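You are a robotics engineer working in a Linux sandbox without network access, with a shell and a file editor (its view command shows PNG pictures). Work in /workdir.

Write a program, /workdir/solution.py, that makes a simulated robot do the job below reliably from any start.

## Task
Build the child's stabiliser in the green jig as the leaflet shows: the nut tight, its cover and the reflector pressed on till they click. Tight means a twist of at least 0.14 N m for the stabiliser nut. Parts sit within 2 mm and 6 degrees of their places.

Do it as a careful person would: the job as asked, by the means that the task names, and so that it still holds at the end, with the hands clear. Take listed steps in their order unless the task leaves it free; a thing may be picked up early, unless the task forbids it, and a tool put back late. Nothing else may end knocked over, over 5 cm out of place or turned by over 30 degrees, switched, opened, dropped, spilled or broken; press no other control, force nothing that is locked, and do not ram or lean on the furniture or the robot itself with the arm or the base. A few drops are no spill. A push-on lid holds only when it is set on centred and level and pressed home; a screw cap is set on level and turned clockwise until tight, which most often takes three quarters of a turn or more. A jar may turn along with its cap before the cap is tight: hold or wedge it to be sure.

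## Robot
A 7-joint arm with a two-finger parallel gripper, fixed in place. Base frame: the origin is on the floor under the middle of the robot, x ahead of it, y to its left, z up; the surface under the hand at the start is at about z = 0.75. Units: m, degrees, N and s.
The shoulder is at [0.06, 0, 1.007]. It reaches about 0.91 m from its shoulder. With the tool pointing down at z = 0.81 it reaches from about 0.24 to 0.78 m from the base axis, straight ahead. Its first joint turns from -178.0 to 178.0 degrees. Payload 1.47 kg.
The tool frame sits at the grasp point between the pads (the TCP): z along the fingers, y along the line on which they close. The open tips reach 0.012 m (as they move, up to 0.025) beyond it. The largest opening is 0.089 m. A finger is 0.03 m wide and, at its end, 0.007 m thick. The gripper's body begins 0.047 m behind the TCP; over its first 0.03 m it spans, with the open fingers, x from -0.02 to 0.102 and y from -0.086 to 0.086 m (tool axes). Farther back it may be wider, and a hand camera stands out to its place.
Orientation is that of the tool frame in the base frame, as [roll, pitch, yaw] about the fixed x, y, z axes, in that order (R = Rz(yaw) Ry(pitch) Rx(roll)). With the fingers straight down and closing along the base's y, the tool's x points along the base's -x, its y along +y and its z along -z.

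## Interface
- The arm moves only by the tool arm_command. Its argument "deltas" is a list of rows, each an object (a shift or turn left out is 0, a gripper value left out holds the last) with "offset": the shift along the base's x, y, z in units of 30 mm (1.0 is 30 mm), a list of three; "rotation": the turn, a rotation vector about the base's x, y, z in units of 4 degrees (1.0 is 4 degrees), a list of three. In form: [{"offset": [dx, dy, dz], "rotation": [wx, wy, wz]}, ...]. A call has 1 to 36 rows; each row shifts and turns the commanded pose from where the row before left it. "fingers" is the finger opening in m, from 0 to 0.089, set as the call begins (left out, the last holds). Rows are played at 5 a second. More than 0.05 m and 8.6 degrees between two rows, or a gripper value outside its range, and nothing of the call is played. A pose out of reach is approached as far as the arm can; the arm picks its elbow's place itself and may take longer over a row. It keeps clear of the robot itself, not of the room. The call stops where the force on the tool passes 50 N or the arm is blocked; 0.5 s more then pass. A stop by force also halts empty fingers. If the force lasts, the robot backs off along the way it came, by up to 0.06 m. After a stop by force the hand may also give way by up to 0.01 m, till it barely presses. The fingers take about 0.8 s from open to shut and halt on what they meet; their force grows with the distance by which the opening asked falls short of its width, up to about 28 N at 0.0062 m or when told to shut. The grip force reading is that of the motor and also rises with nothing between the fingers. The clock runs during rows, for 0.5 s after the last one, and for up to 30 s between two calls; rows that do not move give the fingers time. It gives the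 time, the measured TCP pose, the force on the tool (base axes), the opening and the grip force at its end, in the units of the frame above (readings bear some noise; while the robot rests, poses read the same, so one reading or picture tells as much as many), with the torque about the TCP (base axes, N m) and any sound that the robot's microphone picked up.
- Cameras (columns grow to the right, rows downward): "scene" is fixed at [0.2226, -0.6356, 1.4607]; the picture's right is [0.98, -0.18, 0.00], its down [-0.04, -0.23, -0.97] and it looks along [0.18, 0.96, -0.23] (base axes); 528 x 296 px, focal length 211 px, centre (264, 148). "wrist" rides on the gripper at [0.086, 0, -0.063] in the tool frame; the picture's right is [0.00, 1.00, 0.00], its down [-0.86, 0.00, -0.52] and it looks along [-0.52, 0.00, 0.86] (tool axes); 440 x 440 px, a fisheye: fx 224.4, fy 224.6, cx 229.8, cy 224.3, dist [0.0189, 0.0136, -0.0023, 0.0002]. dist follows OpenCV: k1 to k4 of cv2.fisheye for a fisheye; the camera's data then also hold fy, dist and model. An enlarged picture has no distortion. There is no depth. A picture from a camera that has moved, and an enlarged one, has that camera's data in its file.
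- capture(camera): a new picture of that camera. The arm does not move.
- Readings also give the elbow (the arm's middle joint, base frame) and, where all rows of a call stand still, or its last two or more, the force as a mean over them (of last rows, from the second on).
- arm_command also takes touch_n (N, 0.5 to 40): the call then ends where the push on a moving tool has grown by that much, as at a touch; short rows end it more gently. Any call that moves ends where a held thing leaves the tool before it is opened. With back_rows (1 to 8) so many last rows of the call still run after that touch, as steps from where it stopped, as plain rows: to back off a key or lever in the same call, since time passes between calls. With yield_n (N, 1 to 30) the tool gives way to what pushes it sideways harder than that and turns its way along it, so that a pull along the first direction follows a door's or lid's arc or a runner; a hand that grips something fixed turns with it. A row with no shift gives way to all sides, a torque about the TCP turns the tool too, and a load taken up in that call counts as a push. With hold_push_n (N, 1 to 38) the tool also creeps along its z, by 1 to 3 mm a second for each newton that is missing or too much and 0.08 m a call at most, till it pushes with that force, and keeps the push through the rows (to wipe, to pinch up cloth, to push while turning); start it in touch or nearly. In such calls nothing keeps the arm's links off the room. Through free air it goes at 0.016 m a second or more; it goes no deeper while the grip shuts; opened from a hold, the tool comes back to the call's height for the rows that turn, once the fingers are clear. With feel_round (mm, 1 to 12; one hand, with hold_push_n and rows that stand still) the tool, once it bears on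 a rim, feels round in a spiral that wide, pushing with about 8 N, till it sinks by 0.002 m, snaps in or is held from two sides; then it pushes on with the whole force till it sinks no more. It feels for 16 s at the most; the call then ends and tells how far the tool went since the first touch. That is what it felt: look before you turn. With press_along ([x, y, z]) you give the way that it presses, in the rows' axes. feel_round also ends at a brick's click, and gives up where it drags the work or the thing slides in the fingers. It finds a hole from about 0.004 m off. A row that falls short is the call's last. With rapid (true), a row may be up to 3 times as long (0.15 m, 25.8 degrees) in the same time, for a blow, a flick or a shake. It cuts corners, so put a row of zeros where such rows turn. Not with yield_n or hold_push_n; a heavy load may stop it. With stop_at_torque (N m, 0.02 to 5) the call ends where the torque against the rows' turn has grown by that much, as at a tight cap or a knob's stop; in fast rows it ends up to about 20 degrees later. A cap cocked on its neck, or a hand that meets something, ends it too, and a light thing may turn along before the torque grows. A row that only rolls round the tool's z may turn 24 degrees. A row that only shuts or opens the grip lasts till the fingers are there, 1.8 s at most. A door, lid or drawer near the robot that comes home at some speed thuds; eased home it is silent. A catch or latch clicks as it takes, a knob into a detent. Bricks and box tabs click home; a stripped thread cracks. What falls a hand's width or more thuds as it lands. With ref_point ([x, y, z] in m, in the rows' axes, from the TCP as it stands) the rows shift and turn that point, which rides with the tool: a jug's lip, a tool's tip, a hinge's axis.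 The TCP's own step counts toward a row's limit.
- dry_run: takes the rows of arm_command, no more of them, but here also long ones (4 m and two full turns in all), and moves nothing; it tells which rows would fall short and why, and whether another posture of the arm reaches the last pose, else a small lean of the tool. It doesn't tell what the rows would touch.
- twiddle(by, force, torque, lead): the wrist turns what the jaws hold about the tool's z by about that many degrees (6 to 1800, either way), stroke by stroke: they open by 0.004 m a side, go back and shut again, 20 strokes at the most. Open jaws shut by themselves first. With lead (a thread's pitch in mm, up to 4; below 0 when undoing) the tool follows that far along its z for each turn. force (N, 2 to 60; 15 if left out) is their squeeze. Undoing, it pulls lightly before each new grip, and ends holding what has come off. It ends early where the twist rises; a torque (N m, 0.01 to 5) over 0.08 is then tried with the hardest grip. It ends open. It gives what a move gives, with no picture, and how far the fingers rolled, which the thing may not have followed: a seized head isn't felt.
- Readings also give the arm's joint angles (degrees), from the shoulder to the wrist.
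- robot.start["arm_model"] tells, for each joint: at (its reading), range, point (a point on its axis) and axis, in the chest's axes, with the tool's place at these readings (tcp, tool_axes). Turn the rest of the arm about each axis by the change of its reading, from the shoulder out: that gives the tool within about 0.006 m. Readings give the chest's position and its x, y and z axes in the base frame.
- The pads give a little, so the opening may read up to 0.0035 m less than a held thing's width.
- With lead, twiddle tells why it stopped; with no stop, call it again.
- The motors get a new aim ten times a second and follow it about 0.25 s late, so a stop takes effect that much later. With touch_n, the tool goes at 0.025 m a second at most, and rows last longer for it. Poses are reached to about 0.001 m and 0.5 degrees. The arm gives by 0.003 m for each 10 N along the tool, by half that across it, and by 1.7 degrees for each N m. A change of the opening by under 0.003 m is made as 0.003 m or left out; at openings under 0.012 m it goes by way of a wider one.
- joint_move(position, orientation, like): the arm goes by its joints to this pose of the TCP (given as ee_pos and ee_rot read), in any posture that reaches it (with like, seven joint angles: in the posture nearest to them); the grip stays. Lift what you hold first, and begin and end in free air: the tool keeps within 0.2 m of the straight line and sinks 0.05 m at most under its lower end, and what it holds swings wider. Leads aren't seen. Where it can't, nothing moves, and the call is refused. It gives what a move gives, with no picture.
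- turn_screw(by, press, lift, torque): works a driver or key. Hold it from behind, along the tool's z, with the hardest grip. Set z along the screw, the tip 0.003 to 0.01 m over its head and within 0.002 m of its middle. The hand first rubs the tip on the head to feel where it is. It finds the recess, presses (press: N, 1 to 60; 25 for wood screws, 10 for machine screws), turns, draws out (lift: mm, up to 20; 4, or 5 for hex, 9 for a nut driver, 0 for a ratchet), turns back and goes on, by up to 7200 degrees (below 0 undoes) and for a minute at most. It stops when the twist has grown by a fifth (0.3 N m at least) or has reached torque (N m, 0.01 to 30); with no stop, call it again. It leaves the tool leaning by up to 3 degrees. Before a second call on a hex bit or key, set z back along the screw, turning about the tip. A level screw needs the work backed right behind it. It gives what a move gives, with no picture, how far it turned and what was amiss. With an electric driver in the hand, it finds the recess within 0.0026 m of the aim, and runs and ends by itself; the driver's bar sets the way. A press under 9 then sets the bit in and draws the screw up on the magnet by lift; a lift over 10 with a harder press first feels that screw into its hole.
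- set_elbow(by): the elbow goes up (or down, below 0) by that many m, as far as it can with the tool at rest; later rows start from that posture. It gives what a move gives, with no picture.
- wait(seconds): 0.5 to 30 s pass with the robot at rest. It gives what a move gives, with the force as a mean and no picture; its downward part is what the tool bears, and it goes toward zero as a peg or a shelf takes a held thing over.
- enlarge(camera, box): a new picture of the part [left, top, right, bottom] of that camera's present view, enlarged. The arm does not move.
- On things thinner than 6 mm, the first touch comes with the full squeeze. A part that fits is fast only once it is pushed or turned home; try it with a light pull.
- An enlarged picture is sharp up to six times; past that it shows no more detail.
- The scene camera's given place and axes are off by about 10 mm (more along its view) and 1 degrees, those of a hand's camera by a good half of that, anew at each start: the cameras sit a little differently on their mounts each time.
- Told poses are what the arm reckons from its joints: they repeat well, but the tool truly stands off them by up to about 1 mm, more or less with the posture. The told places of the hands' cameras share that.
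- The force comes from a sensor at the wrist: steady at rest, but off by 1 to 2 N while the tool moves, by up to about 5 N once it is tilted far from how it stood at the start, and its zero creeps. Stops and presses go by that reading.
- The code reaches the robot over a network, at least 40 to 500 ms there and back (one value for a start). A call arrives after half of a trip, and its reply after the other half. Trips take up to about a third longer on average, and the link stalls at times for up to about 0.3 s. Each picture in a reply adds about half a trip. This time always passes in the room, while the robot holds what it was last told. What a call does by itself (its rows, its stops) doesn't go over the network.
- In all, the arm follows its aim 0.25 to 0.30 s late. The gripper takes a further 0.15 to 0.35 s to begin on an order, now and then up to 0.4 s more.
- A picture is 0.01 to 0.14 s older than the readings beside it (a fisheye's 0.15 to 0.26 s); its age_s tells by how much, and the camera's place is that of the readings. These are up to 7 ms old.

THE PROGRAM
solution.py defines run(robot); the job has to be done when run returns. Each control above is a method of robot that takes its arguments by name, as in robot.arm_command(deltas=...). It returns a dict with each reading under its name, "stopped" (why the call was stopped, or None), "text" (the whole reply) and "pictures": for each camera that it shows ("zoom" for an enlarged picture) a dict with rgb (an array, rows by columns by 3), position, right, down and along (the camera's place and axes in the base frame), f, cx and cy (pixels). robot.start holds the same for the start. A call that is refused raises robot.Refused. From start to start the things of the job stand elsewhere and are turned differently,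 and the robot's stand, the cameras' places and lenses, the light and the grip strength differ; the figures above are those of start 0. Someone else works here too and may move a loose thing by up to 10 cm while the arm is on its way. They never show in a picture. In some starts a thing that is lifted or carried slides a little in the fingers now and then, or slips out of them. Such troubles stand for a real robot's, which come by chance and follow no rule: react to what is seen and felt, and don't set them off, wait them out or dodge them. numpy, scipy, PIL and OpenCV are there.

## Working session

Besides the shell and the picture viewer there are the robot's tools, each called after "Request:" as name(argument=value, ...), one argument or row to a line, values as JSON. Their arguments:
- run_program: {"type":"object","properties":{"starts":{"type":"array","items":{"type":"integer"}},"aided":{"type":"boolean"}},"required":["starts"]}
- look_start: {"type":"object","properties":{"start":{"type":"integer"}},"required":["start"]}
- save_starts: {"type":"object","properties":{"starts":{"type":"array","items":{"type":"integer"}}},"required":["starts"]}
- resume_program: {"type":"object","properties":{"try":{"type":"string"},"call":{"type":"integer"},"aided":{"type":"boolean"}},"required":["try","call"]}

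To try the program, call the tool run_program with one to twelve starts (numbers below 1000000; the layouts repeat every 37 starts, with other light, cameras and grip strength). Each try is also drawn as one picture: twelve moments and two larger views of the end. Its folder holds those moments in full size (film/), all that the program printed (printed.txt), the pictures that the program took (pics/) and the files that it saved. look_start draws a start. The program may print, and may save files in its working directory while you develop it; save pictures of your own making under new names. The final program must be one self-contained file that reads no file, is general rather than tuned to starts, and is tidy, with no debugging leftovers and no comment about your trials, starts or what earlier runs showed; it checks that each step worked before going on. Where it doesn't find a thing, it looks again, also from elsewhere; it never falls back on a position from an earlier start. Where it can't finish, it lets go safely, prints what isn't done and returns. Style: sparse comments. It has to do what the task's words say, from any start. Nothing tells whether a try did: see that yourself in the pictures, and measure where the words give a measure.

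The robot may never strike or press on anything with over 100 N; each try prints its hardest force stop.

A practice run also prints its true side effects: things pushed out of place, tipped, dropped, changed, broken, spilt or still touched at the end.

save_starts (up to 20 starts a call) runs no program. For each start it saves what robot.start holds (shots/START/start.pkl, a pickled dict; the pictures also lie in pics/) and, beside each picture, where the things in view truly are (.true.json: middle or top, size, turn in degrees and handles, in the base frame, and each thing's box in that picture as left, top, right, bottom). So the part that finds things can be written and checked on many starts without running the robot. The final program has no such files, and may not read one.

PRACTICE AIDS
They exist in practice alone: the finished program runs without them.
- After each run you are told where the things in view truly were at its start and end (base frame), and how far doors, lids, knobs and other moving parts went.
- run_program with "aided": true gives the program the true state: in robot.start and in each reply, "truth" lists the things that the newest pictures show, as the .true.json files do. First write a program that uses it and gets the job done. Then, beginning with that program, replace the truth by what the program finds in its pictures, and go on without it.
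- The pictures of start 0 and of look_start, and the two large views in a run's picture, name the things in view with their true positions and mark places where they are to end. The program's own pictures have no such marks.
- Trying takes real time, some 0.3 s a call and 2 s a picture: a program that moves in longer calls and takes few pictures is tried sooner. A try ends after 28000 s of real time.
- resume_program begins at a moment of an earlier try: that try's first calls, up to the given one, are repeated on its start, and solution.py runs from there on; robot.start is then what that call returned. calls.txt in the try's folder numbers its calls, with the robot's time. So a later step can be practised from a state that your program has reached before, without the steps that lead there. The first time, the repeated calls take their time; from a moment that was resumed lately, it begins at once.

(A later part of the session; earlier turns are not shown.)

View /workdir/pics/a.png

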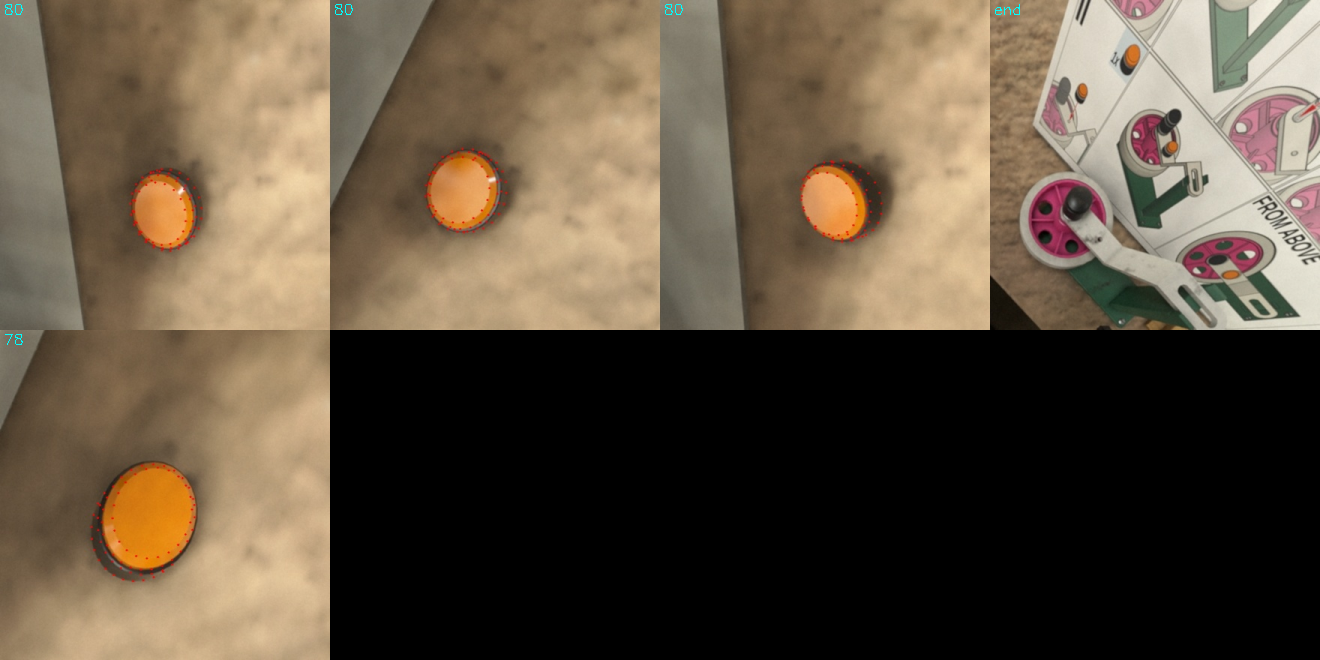

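```bash
cd /workdir && ls && wc -l src/*.py && cat mk.sh && cat dev.py
```

```text
a1.out
a2.out
ba.pkl
ba.py
base.py
c1.py
c2.py
c3.py
c4.py
c5.py
c6.py
c7.py
chaos.py
chaos2.py
d1.py
d2.py
dev.py
e1.py
e2.py
e3.py
e4.py
e5.py
e6.py
e7.py
e8.py
ev.out
ev.py
ev2.out
ex1.py
gen.py
j1.py
jigfit.pkl
lay.py
lg.sh
log.txt
m2.py
m3.py
m4.py
m5.py
m6.py
m7.py
me.py
meas.py
mk.sh
mo.py
mont.py
off.py
p1.py
p2.py
p3.py
pics
resume.py
resume_t.py
rs.sh
rs2.sh
runs
shots
sl.py
sl2.py
sl3.py
solution.py
src
src_021
src_025
src_032
src_034
src_039
src_040
src_042
src_044
src_050
src_059
src_066
src_old
start0
sub.py
t1.py
t10.py
t11.py
t12.py
t13.py
t14.py
t15.py
t16.py
t17.py
t18.py
t19.pkl
t19.py
t2.py
t20.py
t21.py
t22.py
t23.py
t24.py
t25.py
t26.py
t27.py
t28.py
t29.py
t3.py
t30.py
t31.py
t32.py
t33.py
t34.py
t35.py
t36.py
t37.py
t38.py
t39.py
t4.py
t40.py
t41.py
t42.out
t42.py
t43.py
t44.py
t45.py
t46.py
t47.py
t48.py
t49.py
t5.py
t50.py
t51.py
t52.py
t53.py
t6.py
t60.py
t61.py
t62.py
t63.py
t64.py
t65.py
t66.py
t67.py
t68.py
t69.py
t7.py
t70.py
t71.py
t72.py
t73.py
t74.py
t75.py
t8.py
t9.py
x1.py
x2.py
x3.py
   358 src/a_core.py
   203 src/b_view.py
    80 src/c_things.py
   337 src/c_units.py
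   247 src/d_site.py
   218 src/e_find.py
   380 src/f_hand.py
   283 src/g_job.py
  2106 total
#!/bin/bash
cd /workdir; cat src/[a-g]_*.py dev.py "$@" > solution.py; python3 -m pyflakes solution.py 2>/dev/null | grep -v redefinition | head
python3 -c "import ast;ast.parse(open('/workdir/solution.py').read())"

import pickle,time
np.set_printoptions(precision=1,suppress=True,linewidth=190)
_log=open('log.txt','w')
def log(*a): print(*a,file=_log,flush=True)
_fit=fit; _n=[0]
def _draw(view,pts,img):
    for p in view.project(pts):
        if np.isfinite(p).all() and abs(p).max()<5000: cv2.circle(img,(int(round(p[0]*8)),int(round(p[1]*8))),6,(255,0,0),-1,cv2.LINE_AA,3)
def dump(v): return dict(rgb=v.rgb,told=(v.told.p,v.told.R),eye=(v.eye.p,v.eye.R),tool=(v.tool.p,v.tool.R),gap=v.gap,focal=v.focal,centre=v.centre,dist=v.dist)
import sys
def fit(views,shape,frame,*a,**k):
    F,s=_fit(views,shape,frame,*a,**k)
    if shape not in (jig_shape,sheet_shape,socket_shape) and sys._getframe(1).f_code.co_name not in ('<genexpr>',):
        v=views[-1]; img=v.rgb.copy(); _draw(v,F(v.outline(shape,F)[::2,:3]),img); _n[0]+=1
        who=sys._getframe(1).f_code.co_name
        cv2.imwrite(f'o{_n[0]:03d}_{shape.__self__.name}_{who}_{int(s*100)}.jpg',img[...,::-1])
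        pickle.dump((dump(v),(frame.p,frame.R),(F.p,F.R)),open(f'v{_n[0]:03d}.pkl','wb'))
        log(f'     o{_n[0]:03d} {who} {shape.__self__.name} {s:.2f}',JOB[0].jig.local(F.p),f'lean {F.lean:.0f} moved',JOB[0].arm.tool.R.T@(F.p-frame.p))
    return F,s
JOB=[None]
def _extra(r):
    known=('time','ee_pos','ee_rot','wrist_force','mean force','ft_torque','finger_gap','grasp_force','joint angles','elbow','chest position','chest axes','text','pictures','truth','stopped','stops so far')
    return {k:v for k,v in r.items() if k not in known and 'joints allow' not in k and 'stopped in' not in k}
_play=Arm.play
def play(s,steps,**k):
    ok=_play(s,steps,**k); j=JOB[0]
    if j and j.jig and ('touch_n' in k or 'hold_push_n' in k) and (not ok or 'hold_push_n' in k or k['touch_n']>10):
        log('      push',k.get('touch_n','feel'),'foot' if j.held else 'tip',j.jig.local((s.tool*j.grip).p if j.held else s.tool(0,0,tip_depth(s.gap))),'F',s.force,'gap',round(s.gap,1))
    return ok
Arm.play=play
_read=Arm.read
def read(s,r):
    x=_extra(r); st=r.get('stopped') or ''
    if hasattr(s,'reply') and (x or (st and 'changed by as much' not in st)): log('      reply',r['time'],st[:110],str(x).replace('out of reach, approached as far as the arm can','OOR')[:90],np.round(r['joint angles']) if 'reach' in str(x) else '')
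    return _read(s,r)
Arm.read=read
def _plain(x):
    if isinstance(x,Kind): return ('K',x.name)
    if isinstance(x,Step): return ('S',x.name)
    if isinstance(x,(Frame,Box,Part,Arm,Camera,Job,View)): return ('O',type(x).__name__,{k:_plain(v) for k,v in vars(x).items() if k not in ('robot','reply','smooth') and not (k=='arm' and isinstance(x,Camera))})
    if isinstance(x,list): return [_plain(v) for v in x]
    if isinstance(x,dict): return ('D',[(_plain(k),_plain(v)) for k,v in x.items()])
    return x
_k=[0]
def snap(s):
    _k[0]+=1; pickle.dump(_plain(s),open(f's{_k[0]}.pkl','wb')); return f's{_k[0]}'
def _wrap(cls,name,after=None):
    f=getattr(cls,name)
    def g(s,*a,**k):
        JOB[0]=s; t=time.process_time()
        if not after: log(f'[{s.arm.reply["time"]:.0f}s] {name}',*[getattr(x,'name',None) or x.kind.name for x in a])
        try: r=f(s,*a,**k)
        except (Trouble,Lost) as e: log('  TROUBLE in',name,e,snap(s) if not hasattr(e,'s') else ''); e.s=1; raise
        if after: log(f'  {name} cpu {time.process_time()-t:.1f}',after(s,r,*a))
        return r
    setattr(cls,name,g)
for _m in ('insert','pick','put_down','seek','press_home','drag'): _wrap(Job,_m)
_wrap(Job,'plan_drag',lambda s,r,*a:r and (np.round(tool_angles(r[0])),s.jig.R.T@r[1]))
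_wrap(Job,'calibrate',lambda s,r:(s.jig.p,round(s.jig.yaw,1),(s.arm.offsets*100).round()))
_wrap(Job,'survey',lambda s,r,*a:' '.join(p.kind.name[:4]+str(s.jig.local(p.frame.p).round().astype(int).tolist()).replace(' ','')+(f'^{p.frame.lean:.0f}' if p.frame.lean>1 else '') for p in s.loose)+f' clutter {len(s.clutter)} bulk {len(s.bulk)}')
_pp=Job.plan_pick
_wrap(Job,'plan_pick',lambda s,r,p,*a:p.kind.name+' '+(f'angles {np.round(tool_angles(r[0]))} gap {r[1]} room {r[2]:.1f}{" ROUGH"*r[3]} pad {r[0].local(p.frame(p.kind.grip))}' if r else 'None'))
_pp2=Job.plan_pick
def plan_pick(s,*a,**k): return (_pp if sys._getframe(1).f_code.co_name in ('handy','turn_wheel') else _pp2)(s,*a,**k)
Job.plan_pick=plan_pick
_sight=Finder.map_bench
def map_bench(s,sights):
    pickle.dump(dict(views=[dump(x.view) for x in sights],jig=(s.jig.p,s.jig.R),leaflet=(s.leaflet.p,s.leaflet.R),tint=s.bench_tint,built=[(p.kind.name,p.frame.p,p.frame.R) for p in s.built]),open(f'survey{_n[0]}.pkl','wb'))
    return _sight(s,sights)
Finder.map_bench=map_bench
NAMES={'stabiliser axle bolt':'bolt','stabiliser washer':'washer','brass wheel bush':'bush','pink stabiliser wheel':'wheel','white stabiliser leg':'leg','stabiliser nut':'nut','black nut cover':'cover','round orange reflector':'reflector'}
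TRUTH=[[]]
_init=Arm.__init__
def _arm_init(s,robot):
    en=robot.enlarge
    def enlarge(**k):
        r=en(**k); TRUTH[0]=r.get('truth') or []; return r
    robot.enlarge=enlarge; _init(s,robot)
Arm.__init__=_arm_init
def _true(s,part):
    t=[x for x in TRUTH[0] if NAMES.get(x['name'])==part.kind.name]
    if not t: return ''
    x=min(t,key=lambda x:norm(vec(*x['centre'])*1e3-part.middle))
    return f"true-est {vec(*x['centre'])*1e3-part.middle} tilt {x['tilt']} est {part.frame.lean:.0f}"
_wrap(Job,'measure',lambda s,r,p:_true(s,p))
_wrap(Job,'regauge',lambda s,r,*a:_true(s,s.held)+f' gap {s.arm.gap:.1f}')

_fp=find_pose
def find_pose(sights,kind,guess,known,boxes,floor):
    F,sup=_fp(sights,kind,guess,known,boxes,floor); j=JOB[0]; level=j.level; _n[0]+=1; ims=[]
    for x in sights:
        img=x.view.rgb.copy()
        if F: _draw(x.view,F(x.view.outline(kind.outline,F)[::2,:3]),img)
        ims.append(img)
    cv2.imwrite(f'o{_n[0]:03d}_{kind.name}_locate_{int(sup*100)}.jpg',np.hstack(ims)[...,::-1])
    pickle.dump(dict(views=[dump(x.view) for x in sights],kind=kind.name,guess=guess,known=known,boxes=[(b.span,b.frame.p,b.frame.R) for b in boxes],level=level,tint=j.bench_tint,truth=TRUTH[0]),open(f'l{_n[0]:03d}.pkl','wb'))
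    log(f'     o{_n[0]:03d} LOCATE {kind.name} guess',j.jig.local(guess),f'{sup:.2f}',*((j.jig.local(F(kind.middle)),_true(j,Part(kind,F)) or f'lean {F.lean:.0f}') if F else ()))
    return F,sup
_wrap(Job,'plan_rest',lambda s,r:f'{s.jig.local(r.p)} lean {r.lean:.0f} tool {np.round(tool_angles(s.tool_for(r)))}')
_sc=Job.stand_clear
def stand_clear(s):
    _sc(s)
    if s.jig:
        try:
            s.arm.fingers(OPEN); s.go(s.viewpoint(s.jig(30,0,60),150,s.jig.R@vec(0,-95,0))); cv2.imwrite('end.jpg',s.camera.close(s.jig(40,0,55),110).rgb[...,::-1])
            log('END',s.arm.clicks,*[f"{NAMES[x['name']]}{s.jig.local(vec(*x['centre'])*1e3).round(1).tolist()}" for x in TRUTH[0] if x['name'] in NAMES])
        except Trouble: pass
Job.stand_clear=stand_clear

_tg=Arm.tangled
def tangled(s):
    t=_tg(s); d=s.joints[4:]-s.wrist_angles(s.tool)
    if t or abs(d[2])>25: log('      POSTURE',t,s.joints.round(),s.wrist_angles(s.tool).round())
    return t
Arm.tangled=tangled

_re=Arm.raise_elbow
def raise_elbow(s):
    r=s.reply; _re(s)
    if s.reply is not r: log('      ELBOW',r['elbow'],s.reply['elbow'],np.round(r['joint angles']),s.joints.round(),'dt %.1f'%(s.reply['time']-r['time']),'moved',vec(*s.reply['ee_pos'])*1e3-vec(*r['ee_pos'])*1e3)
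Arm.raise_elbow=raise_elbow
ATTEMPTS=7
_mount=Job.mount
def mount(s):
    if s.arm.reply['time']>CAP: raise Lost('dev time cap')
    return _mount(s)
Job.mount=mount
CAP=2000
_persist=Job.persist
def persist(s,action,name,attempts):
    if s.jig: JOB[0]=s; s.arm.rest(); log(f'STEP {name} t={s.arm.reply["time"]:.1f} {snap(s)}')
    return _persist(s,action,name,attempts)
Job.persist=persist
_close=Camera.close
def close(s,*a):
    v=_close(s,*a); j=JOB[0]; open('joints.txt','a').write(f"{s.arm.reply['time']:.1f} {_n[0]+1} {' '.join(map(str,s.arm.joints))} {' '.join(map(str,v.told.p.round(1)))}\n"); return v
Camera.close=close
```

```bash
cd /workdir && cat src/a_core.py src/b_view.py
```

```text
"""Builds the child's stabiliser in the green jig. Lengths are in mm, angles in degrees."""
from collections import namedtuple
from functools import lru_cache
from itertools import product

import cv2
import numpy as np
from scipy.optimize import least_squares
from scipy.spatial import cKDTree
from scipy.spatial.transform import Rotation

UP = np.array([0.0, 0.0, 1.0])
DOWN = [0, 0, -1]
OPEN = 88.0


class Trouble(Exception):
    """A step did not work."""


class Lost(Exception):
    """The job cannot be finished."""


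# ---------------------------------------------------------------- geometry

def vec(*xs):
    return np.array(xs, float)


def norm(v):
    return np.linalg.norm(v, axis=-1)


def wrap(angle, period=360.0):
    return (angle + period / 2) % period - period / 2


def bearing(v):
    return np.degrees(np.arctan2(v[1], v[0]))


def turn(*rotvec):
    return cv2.Rodrigues(np.radians(vec(*rotvec)))[0]


def turn_of(R):
    return np.degrees(Rotation.from_matrix(R).as_rotvec())


class Frame:
    def __init__(self, p, R=np.eye(3)):
        self.p, self.R = np.array(p, float), R

    def __call__(self, *local):
        return np.asarray(local[0] if len(local) == 1 else local, float) @ self.R.T + self.p

    def __mul__(self, other):
        return Frame(self(other.p), self.R @ other.R)

    def local(self, points):
        return (points - self.p) @ self.R

    def inverse(self):
        return Frame(-self.p @ self.R, self.R.T)

    def moved(self, shift):
        return Frame(self.p + shift, self.R)

    @property
    def yaw(self):
        return bearing(self.R[:, 0])

    @property
    def lean(self):
        return np.degrees(np.arccos(np.clip(self.R[2, 2], -1, 1)))


def upright(p, yaw=0.0):
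    return Frame(p, turn(0, 0, yaw))


def tool_frame(p, yaw, tilt=0.0, cant=0.0):
    """Fingers down with the camera towards yaw; a tilt swings the camera over the fingertips, a cant lifts one finger."""
    return Frame(p, turn(0, 0, yaw) @ turn(0, -tilt, 0) @ turn(180 - cant, 0, 0))


def tool_angles(tool):
    x, y, z = tool.R[2]
    return vec(tool.yaw, *np.degrees([np.arctan2(x, np.hypot(y, z)), np.arctan2(y, -z)]))


def box_distance(points, middle, half):
    out = np.abs(points - middle) - half
    return norm(np.maximum(out, 0)) + np.minimum(out.max(-1), 0)


class Box:
    def __init__(self, x, y, z, frame=Frame((0, 0, 0))):
        self.span, self.frame = np.sort(vec(x, y, z)), frame
        self.middle, self.half = self.span.mean(1), np.ptp(self.span, axis=1) / 2

    def at(self, frame):
        return Box(*self.span, frame * self.frame)

    def distance(self, points):
        return box_distance(self.frame.local(points), self.middle, self.half)

    def hides(self, eye, points, margin=0.0):
        eye = self.frame.local(eye)
        way = self.frame.local(points) - eye + 1e-9
        a, b = (self.span[:, 0] - margin - eye) / way, (self.span[:, 1] + margin - eye) / way
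        return np.maximum(np.minimum(a, b).max(-1), 0) < np.minimum(np.maximum(a, b).min(-1), 1)

    def skin(self, step=6.0):
        axes = [np.linspace(lo, hi, int(np.ceil((hi - lo) / step)) + 1) for lo, hi in self.span]
        grid = np.stack(np.meshgrid(*axes), -1).reshape(-1, 3)
        return self.frame(grid[((grid == self.span[:, 0]) | (grid == self.span[:, 1])).any(1)])


def drum(radius, low, high):
    """Points on the wall and top of an upright cylinder."""
    rims = [(radius, z) for z in np.linspace(low, high, int((high - low) / 6) + 2)]
    rims += [(r, high) for r in np.arange(0.1, radius, 6)]
    return np.vstack([ring(r, z, int(r * 1.5) + 6)[:, :3] for r, z in rims])


# Outlines are rows of a point and its tangent.
def ring(radius, z, n=48, start=0.0, end=360.0, x=0.0):
    a = np.radians(start + (np.arange(n) + 0.5) * (end - start) / n)
    return np.c_[x + radius * np.cos(a), radius * np.sin(a), np.full(n, z), -np.sin(a), np.cos(a), np.zeros(n)]


def line(a, b, n=10):
    a, b = vec(*a), vec(*b)
    return np.c_[a + np.linspace(0.1, 0.9, n)[:, None] * (b - a), np.tile((b - a) / norm(b - a), (n, 1))]


def hexagon(flats, z):
    corners = ring(flats / 3 ** 0.5, z, 6)[:, :3]
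    return np.vstack([line(corners[k - 1], corners[k], 8) for k in range(6)])


def facing(outline, eye, slope=0):
    """The points of an anticlockwise outline whose face the eye sees. The slope is that of the face's
    normal: 0 on an outer wall, 90 on a top and 180 in a bore."""
    normals = np.cos(np.radians(slope)) * np.cross(outline[:, 3:], UP) + np.sin(np.radians(slope)) * UP
    return outline[(normals * (eye - outline[:, :3])).sum(1) > 0]


def circles(eye, *edges):
    """What the eye sees of a round thing's edges, each given by its radius, height and slope."""
    return np.vstack([facing(ring(radius, z, int(np.clip(5 * radius, 32, 64))), eye, slope) for radius, z, slope in edges])


def flanks(radius, low, high, eye, n=12):
    """The two side lines of an upright cylinder."""
    away = np.hypot(eye[0], eye[1])
    if away < radius + 25:
        return np.zeros((0, 6))
    angles = np.radians(bearing(eye)) + vec(-1, 1) * np.arccos(radius / away)
    feet = radius * np.c_[np.cos(angles), np.sin(angles)]
    return np.vstack([line((*f, low), (*f, high), n) for f in feet])


# ---------------------------------------------------------------- the arm

def tip_depth(gap):
    """How far the fingertips reach beyond the tool's origin."""
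    return np.sqrt(55.0 ** 2 - (gap / 2 - 9.0) ** 2) - 30.0


# The gripper's body, the wrist and the camera.
HAND_BODY = [Box((-22, 22), (-53, 53), (-78, -47)), Box((-28, 28), (-53, 53), (-95, -78)), Box((-39, 39), (-53, 53), (-160, -95)),
             Box((-62, -30), (-18, 18), (-130, -78)), Box((-48, 48), (-62, 62), (-300, -160)),
             Box((66, 108), (-15, 15), (-88, -46)), Box((30, 90), (-7, 7), (-125, -70))]


@lru_cache(None)
def finger_boxes(gap, side=1):
    """A finger from its tip to its root, then its bent outer link in slices."""
    tip, inner = tip_depth(gap), gap / 2
    swing = np.radians(60.5) - np.arcsin((inner - 9) / 55)
    elbow = 35 + 55.5 * np.cos(swing), -91 + 55.5 * np.sin(swing)
    sizes = [(15.5, inner + 8, tip - 16, tip), (16, inner + 15, tip - 44, tip - 16), (17, inner + 24, -50, tip - 44)]
    cuts = np.linspace(-95, tip - 44, 8)
    for low, high in zip(cuts, cuts[1:]):
        outer = np.interp(np.clip(elbow[1], low, high), (-98, elbow[1] - 3, elbow[1] + 6, tip - 44), (46, elbow[0], elbow[0], inner + 19))
        sizes.append((9, outer + 1, low, high))
    return [Box((-x, x), (side * inner, side * outer), z) for x, outer, *z in sizes]


@lru_cache(None)
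def half_hand(gap):
    """The middles and half sizes of the boxes on one side of the hand."""
    boxes = finger_boxes(gap) + HAND_BODY
    return np.array([box.middle for box in boxes]), np.array([box.half for box in boxes])


def told_pose(reply):
    return Frame(vec(*reply["ee_pos"]) * 1000, Rotation.from_euler("xyz", reply["ee_rot"], degrees=True).as_matrix())


class Arm:
    """Poses are corrected for the offsets between the joints' readings and their true angles."""

    def __init__(self, robot):
        self.robot, self.clicks = robot, 0
        self.offsets, self.drift = np.zeros(7), np.zeros(3)
        self.aim = told_pose(robot.start)
        model = robot.start["arm_model"]
        chest = vec(*robot.start["chest position"]) * 1000
        self.zero, self.limits = vec(*model["at"]), np.array(model["range"])
        self.pivots = np.array(model["point"]) * 1000 + chest
        self.axes = np.array(model["axis"]) / norm(np.array(model["axis"]))[:, None]
        self.home = Frame(vec(*model["tcp"]) * 1000 + chest, self.aim.R)
        self.shoulder = self.pivots[0]
        self.read(robot.start)

    def read(self, reply):
        self.reply, told = reply, told_pose(reply)
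        self.gap = reply["finger_gap"] * 1000
        self.force = vec(*reply["wrist_force"])
        self.joints = vec(*reply["joint angles"])
        self.tool = self.correction(self.joints, self.offsets) * told
        self.aim, self.drift = self.aim.moved(self.tool.p - told.p - self.drift), self.tool.p - told.p
        self.clicks += any(sound in str(reply.get("heard")) for sound in ("snap", "click"))
        return reply

    def forward(self, joints):
        chain, pivots, axes = Frame((0, 0, 0)), [], []
        for pivot, axis, angle in zip(self.pivots, self.axes, joints - self.zero):
            pivots.append(chain(pivot))
            axes.append(chain.R @ axis)
            R = turn(*axis * angle)
            chain = chain * Frame(pivot - R @ pivot, R)
        return chain * self.home, np.array(pivots), np.array(axes)

    def correction(self, joints, offsets):
        return self.forward(joints + offsets)[0] * self.forward(joints)[0].inverse()

    def wrist_roll(self, tool):
        return wrap(bearing(tool.p - self.shoulder) - tool.yaw)

    def wrist_point(self, tool):
        flange = tool(0, 0, -247)
        out = flange - self.shoulder
        out -= tool.R[:, 2] * (out @ tool.R[:, 2])
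        return flange - 76 * out / norm(out)

    def stretch(self, tool):
        return norm(self.wrist_point(tool) - self.shoulder)

    def wrist_angles(self, tool):
        """About how the last three joints stand for this pose, with the elbow up."""
        out = self.wrist_point(tool) - self.shoulder
        span = norm(out)
        droop = np.degrees(np.arccos(np.clip((351 ** 2 + span ** 2 - 298 ** 2) / (702 * span), -1, 1)) - np.arcsin(out[2] / span)) + 12.75
        along, aside, above = tool.R[:, 2] @ turn(0, 0, bearing(out)) @ turn(0, droop, 0)
        hinge = np.cross(turn(0, 0, bearing(out)) @ turn(0, droop, 0)[:, 0], tool.R[:, 2]) @ tool.R
        return np.degrees([np.arctan2(aside, -above), np.arccos(along), np.arctan2(-hinge[0], -hinge[1])])

    def reaches(self, tool, slack=0):
        (twist, bend, roll), (_, tilt, cant) = self.wrist_angles(tool), tool_angles(tool)
        return 230 - slack < self.stretch(tool) < 641 + slack / 4 and abs(self.wrist_roll(tool)) < 158 + slack \
            and abs(twist) < 95 + slack and bend > 24 - slack and abs(roll) < 160 + slack and tilt < 72 + slack / 4 and abs(cant) < 50

    def tangled(self):
        return abs(self.joints[6] - self.wrist_angles(self.tool)[2]) > 60 or self.joints[5] < 5 or abs(self.joints[2]) > 95

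    def raise_elbow(self):
        """The arm lets its elbow sink sideways to spare the wrist, which brings the forearm near the bench."""
        elbow, wrist = self.forward(self.joints)[1][3:5] - self.shoulder
        if abs(np.cross(wrist, elbow)[2]) / norm(wrist[:2]) > 120 and elbow[2] < 170:
            self.move_elbow(250)

    def move_elbow(self, rise):
        self.read(self.robot.set_elbow(by=rise / 1000))
        self.rest()

    def pulled_in(self, tool):
        inward = (self.shoulder - tool.p) * (1, 1, 0)
        for _ in range(4):
            tool = tool.moved(inward / norm(inward) * max(0, self.stretch(tool) - 640) * 1.2)
        return tool

    def posture(self, tool, swivel):
        """Joint angles for the pose with the elbow up, swung aside by about that much."""
        joints = vec(bearing(tool.p - self.shoulder) - 0.8 * swivel, 20, swivel, 90, 0, 70, self.wrist_roll(tool))
        for _ in range(40):
            now, pivots, axes = self.forward(joints)
            miss = np.r_[tool.p - now.p, 300 * np.radians(turn_of(tool.R @ now.R.T))]
            J = np.r_[np.cross(axes, now.p - pivots).T, 300 * axes.T]
            step = np.degrees(J.T @ np.linalg.solve(J @ J.T + 100 * np.eye(6), miss))
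            joints = np.clip(joints + step * min(1, 20 / (np.abs(step).max() + 1e-9)), *self.limits.T)
        return joints

    def swing_to(self, tool, swivel):
        angles = Rotation.from_matrix(tool.R).as_euler("xyz", degrees=True)
        self.read(self.robot.joint_move(position=(tool.p / 1000).tolist(), orientation=angles.tolist(),
                                        like=self.posture(tool, swivel).tolist()))
        self.aim = self.tool

    def between(self, a, b, step, angle=8.0):
        """Poses from a to b that turn the way round the wrist allows."""
        angles, sweep = tool_angles(a), tool_angles(b) - tool_angles(a)
        sweep[0] = wrap(bearing(b.p - self.shoulder) - bearing(a.p - self.shoulder)) - self.wrist_roll(b) + self.wrist_roll(a)
        n = int(max(norm(b.p - a.p) / step, norm(sweep) / angle)) + 1
        return [tool_frame(a.p + (b.p - a.p) * k / n, *angles + sweep * k / n) for k in range(1, n)] + [b]

    def play(self, steps, **options):
        """Runs steps of shift and turn; tells whether they all ran."""
        rows = []
        for shift, spin in steps:
            n = int(max(norm(shift) / 49, norm(spin) / 8.5)) + 1
            rows += [{"offset": (shift / n / 30).tolist(), "rotation": (spin / n / 4).tolist()}] * n
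        for k in range(0, len(rows), 36):
            if self.read(self.robot.arm_command(deltas=rows[k:k + 36], **options))["stopped"]:
                self.aim = self.tool
                return False
        # The tool scatters round its aim, so each reading corrects the aim only in part.
        miss = self.tool.p - self.aim.p - sum(shift for shift, _ in steps)
        self.aim = self.tool.moved(-0.7 * miss * (norm(miss) < 2))
        return True

    def follow(self, poses, **options):
        steps = [(b.p - a.p, turn_of(b.R @ a.R.T)) for a, b in zip([self.aim] + poses, poses)]
        return self.play(steps + still(2), **options)

    def move(self, tool, step=35.0, **options):
        return self.follow(self.between(self.aim, tool, step), **options)

    def shift(self, by, step=20.0, **options):
        n = int(norm(by) / step) + 1
        return self.play([(by / n, np.zeros(3))] * n + still(2), **options)

    def fingers(self, gap):
        rows = 4 + int(abs(gap - self.gap) / 20)
        self.play(still(rows), fingers=min(gap, OPEN) / 1000)

    def twiddle(self, **options):
        """Turns what is between the fingers, then draws them off it and unwinds the wrist."""
        reply = self.read(self.robot.twiddle(**options))
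        self.aim = self.tool
        self.shift(UP * 25)
        excess = self.joints[6] - np.clip(self.joints[6], -100, 100)
        rows = int(abs(excess) / 8) + 1
        self.play([(np.zeros(3), UP * excess / rows)] * rows + still(2))
        return reply

    def rest(self):
        self.read(self.robot.wait(seconds=0.5))


def still(rows):
    return [(np.zeros(3), np.zeros(3))] * rows


# ---------------------------------------------------------------- pictures

class View:
    """A picture from the hand camera, whose told place is corrected for the joints' offsets and the mount error."""

    def __init__(self, picture, arm, error):
        self.rgb = picture["rgb"]
        self.smooth = cv2.GaussianBlur(self.rgb.astype(np.float32), (0, 0), 0.8)
        u, _, v = np.linalg.svd(np.c_[picture["right"], picture["down"], picture["along"]])
        self.told = arm.correction(arm.joints, arm.offsets) * Frame(vec(*picture["position"]) * 1000, u @ v)
        self.focal = vec(picture["f"], picture.get("fy", picture["f"]))
        self.centre = vec(picture["cx"], picture["cy"]) - 0.5
        self.dist = picture.get("dist")
        self.tool, self.gap, self.joints = arm.tool, arm.gap, arm.joints
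        self.eye = self.told * error

    def project(self, points, eye=None):
        d = (eye or self.eye).local(points)
        if self.dist is None:
            return d[..., :2] / np.maximum(d[..., 2:], 1e-3) * self.focal + self.centre
        r = norm(d[..., :2])[..., None] + 1e-9
        t = np.arctan2(r, d[..., 2:])
        return d[..., :2] / r * t * np.polyval([*self.dist[::-1], 1], t * t) * self.focal + self.centre

    def sample(self, image, pixels):
        flat = pixels.reshape(-1, pixels.shape[-2], 2).astype(np.float32)
        values = cv2.remap(image, flat, None, cv2.INTER_LINEAR, borderMode=cv2.BORDER_REPLICATE)
        return values.reshape(pixels.shape[:-1] + image.shape[2:])

    def shows(self, points, boxes=(), margin=1.0):
        pixels = self.project(points)
        seen = ((pixels > 3) & (pixels < vec(*self.rgb.shape[1::-1]) - 4)).all(-1)
        if self.dist is not None:
            seen &= norm(pixels - self.centre) < 225
        for box in finger_boxes(round(self.gap))[:3] + finger_boxes(round(self.gap), -1)[:3] + HAND_BODY[:1]:
            seen &= ~box.at(self.tool).hides(self.eye.p, points, margin)
        for box in boxes:
            seen &= ~box.hides(self.eye.p, points)
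        return seen

    def scale(self, point):
        """Pixels to the millimetre at this point."""
        return self.focal[0] / (norm(point - self.eye.p) if self.dist is not None else self.eye.local(point)[2])

    def slopes(self, blur):
        brightness = self.smooth.mean(2, keepdims=True) + 60
        dx, dy = (cv2.Sobel(self.smooth, cv2.CV_32F, *order) / 8 * 150 / brightness for order in ((1, 0), (0, 1)))
        return cv2.GaussianBlur(np.dstack([(dx * dx).sum(2), (dx * dy).sum(2), (dy * dy).sum(2)]), (0, 0), blur)

    def ray(self, pixels):
        """The directions of an enlarged picture's pixels."""
        flat = (pixels - self.centre) / self.focal
        return np.concatenate([flat, np.ones_like(flat[..., :1])], -1) @ self.eye.R.T

    def steps_across(self, points, tangents, reach):
        """The picture's colour steps along the outline's normals, out to reach pixels."""
        pixels = self.project(points)
        along = self.project(points + 0.1 * tangents) - pixels
        along /= norm(along)[:, None] + 1e-9
        across = along[:, ::-1] * (1, -1)
        offsets = np.arange(-np.ceil(reach) - 1.5, np.ceil(reach) + 2, 0.5)
        lines = pixels[:, None] + offsets[:, None] * across[:, None]
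        colour = sum(self.sample(self.smooth, lines + k * along[:, None]) for k in (-1.5, 0, 1.5)) / 3
        steps = norm(colour[:, 2:] - colour[:, :-2]) * 150 / (colour[:, 1:-1].mean(2) + 60)
        return pixels, across, offsets[1:-1], steps

    def edges(self, points, tangents, reach):
        """The nearest strong edge across each point: its pixel, normal and weight."""
        reach = max(2.0, reach * self.scale(points.mean(0)))
        pixels, across, offsets, steps = self.steps_across(points, tangents, reach)
        mid = steps[:, 1:-1]
        peak = (mid >= steps[:, 2:]) & (mid >= steps[:, :-2])
        k = np.argmax(peak * np.sqrt(mid) * np.exp(-0.5 * (offsets[1:-1] / reach) ** 2), 1)
        row = np.arange(len(k))
        a, b, c = steps[row, k], steps[row, k + 1], steps[row, k + 2]
        offset = offsets[k + 1] + 0.25 * (a - c) / np.minimum(a - 2 * b + c, -1e-6)
        return pixels + offset[:, None] * across, across, peak[row, k] * np.clip((b - 2) / 6, 0, 1)

    def outline(self, shape, frame, boxes=()):
        edges = shape(frame.local(self.eye.p))
        return edges[self.shows(frame(edges[:, :3]), boxes)]


def rank(views, shape, frames, shifts, boxes=(), blur=0.0, bar=None):
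    """Scores the frames, each with the shift that lays the shape on the most edges. With a bar, each
    point of the outline adds what it scores over that, so that a fuller outline counts for more."""
    scores = np.zeros((len(frames), len(shifts)))
    for view in views:
        tensor = view.slopes(max(1.0, blur * view.scale(frames[0].p)))
        for score, frame in zip(scores, frames):
            edges = view.outline(shape, frame, boxes)
            if len(edges) < 12:
                continue
            points = frame(edges[:, :3])
            along = view.project(points + 0.1 * edges[:, 3:] @ frame.R.T) - view.project(points)
            u, v = (along / (norm(along)[:, None] + 1e-9)).T
            t = view.sample(tensor, view.project(points + shifts[:, None]))
            across = np.sqrt(np.maximum(t[..., 0] * v * v - 2 * t[..., 1] * u * v + t[..., 2] * u * u, 0))
            lengthwise = np.sqrt(np.maximum(t[..., 0] + t[..., 2] - across ** 2, 0))
            hits = np.tanh(np.maximum(across - 1.5 * lengthwise, 0) / (3 if blur else 6))
            score += hits.mean(1) if bar is None else (hits - bar).sum(1)
    return [frames[k].moved(shifts[scores[k].argmax()]) for k in np.argsort(-scores.max(1), kind="stable")]


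def search(view, shape, frames, shifts, boxes=()):
    return rank([view], shape, frames, shifts, boxes)[0]


def spins(frame, angles, pivot=None, axis=UP):
    """The frame turned by each of the angles about an axis through the pivot."""
    pivot = frame.p if pivot is None else pivot
    return [Frame(pivot, turn(*axis * angle)) * frame.moved(-pivot) for angle in angles]


def grid_of(reach, step, a=(1, 0, 0), b=(0, 1, 0)):
    line_ = np.arange(-int(reach / step), int(reach / step) + 1) * step
    return np.array([i * vec(*a) + j * vec(*b) for i in line_ for j in line_])


def cube_of(reach, step):
    return np.array(list(product(np.arange(-int(reach / step), int(reach / step) + 1) * step, repeat=3)))


def softened(misses, width):
    return np.sign(misses) * width * np.sqrt(np.log1p((misses / width) ** 2))


def match(view, shape, frame, reach, boxes=()):
    """Pairs the outline with edges; gives a function for their distance in mm, and their weights."""
    edges = view.outline(shape, frame, boxes)
    if len(edges) < 8:
        return (lambda frame, eye=None: np.zeros(0)), np.zeros(0)
    pixels, across, weight = view.edges(frame(edges[:, :3]), edges[:, 3:] @ frame.R.T, reach)
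    scale = view.scale(frame(edges[:, :3].mean(0)))
    return (lambda frame, eye=None: ((view.project(frame(edges[:, :3]), eye) - pixels) * across).sum(1) / scale), weight


def fit(views, shape, frame, slack, reaches=(1.0, 0.5, 0.3), boxes=(), axes=np.eye(3), prior=None):
    """Lays the shape on the pictures' edges. The slack is the doubt in each shift and turn along the
    axes. Gives the frame and the share of the outline that was found."""
    slack, prior = vec(*slack), prior or frame

    def posed(x):
        return Frame(prior.p + axes @ (x[:3] * slack[:3]), turn(*axes @ (x[3:] * slack[3:])) @ prior.R)

    x = np.r_[(frame.p - prior.p) @ axes, turn_of(frame.R @ prior.R.T) @ axes] / np.maximum(slack, 1e-9) * (slack > 0)
    for reach in reaches:
        pairs = [match(view, shape, posed(x), reach, boxes) for view in views]
        x = least_squares(lambda x: np.concatenate(
            [softened(miss(posed(x)), reach / 2) * weight / 0.25 for miss, weight in pairs] + [x]), x, method="lm").x
    hits = np.concatenate([(np.abs(miss(posed(x))) < max(0.3, 0.8 / view.scale(frame.p))) * weight
                           for view, (miss, weight) in zip(views, pairs)])
    return posed(x), hits.mean() if len(hits) else 0.0


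def ramp(x, low, high):
    return np.clip((x - low) / (high - low), 0, 1)


def tints(rgb):
    """Redness, yellowness and brightness on a log scale."""
    r, g, b = np.moveaxis(np.log(rgb.astype(np.float32) + 10), -1, 0)
    return r - g, g - b, (r + g + b) / 3


def ground(centre, yaw, half_x, half_y, step):
    """A level grid of points."""
    x, y = np.meshgrid(np.arange(-half_x, half_x + step / 2, step), np.arange(-half_y, half_y + step / 2, step))
    return upright(centre, yaw)(np.dstack([x, y, 0 * x]))


class Camera:
    def __init__(self, arm):
        self.arm = arm
        self.error = Frame((0, 0, 0))
        self.mounts = []
        self.lens = self.view(arm.robot.start["pictures"]["wrist"])

    def view(self, picture):
        view = View(picture, self.arm, self.error)
        if len(self.mounts) < 40:
            self.mounts.append(self.arm.tool.inverse() * view.told)
            R = Rotation.from_matrix([m.R for m in self.mounts]).mean().as_matrix()
            self.told_mount = Frame(np.mean([m.p for m in self.mounts], 0), R)
        view.tool = view.told * self.told_mount.inverse()
        return view

    @property
    def mount(self):
        return self.told_mount * self.error

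    def wide(self):
        return self.view(self.arm.robot.capture(camera="wrist")["pictures"]["wrist"])

    def close(self, point, radius):
        """An enlarged picture of the ball of this radius round the point."""
        eye = self.arm.tool * self.mount
        half = np.clip(self.lens.focal[0] * np.arctan(radius / norm(point - eye.p)), 32, 130)
        x, y = np.clip(self.lens.project(point, eye), half, vec(*self.lens.rgb.shape[1::-1]) - half)
        box = [float(c) for c in (x - half, y - half, x + half, y + half)]
        return self.view(self.arm.robot.enlarge(camera="wrist", box=box)["pictures"]["zoom"])
```

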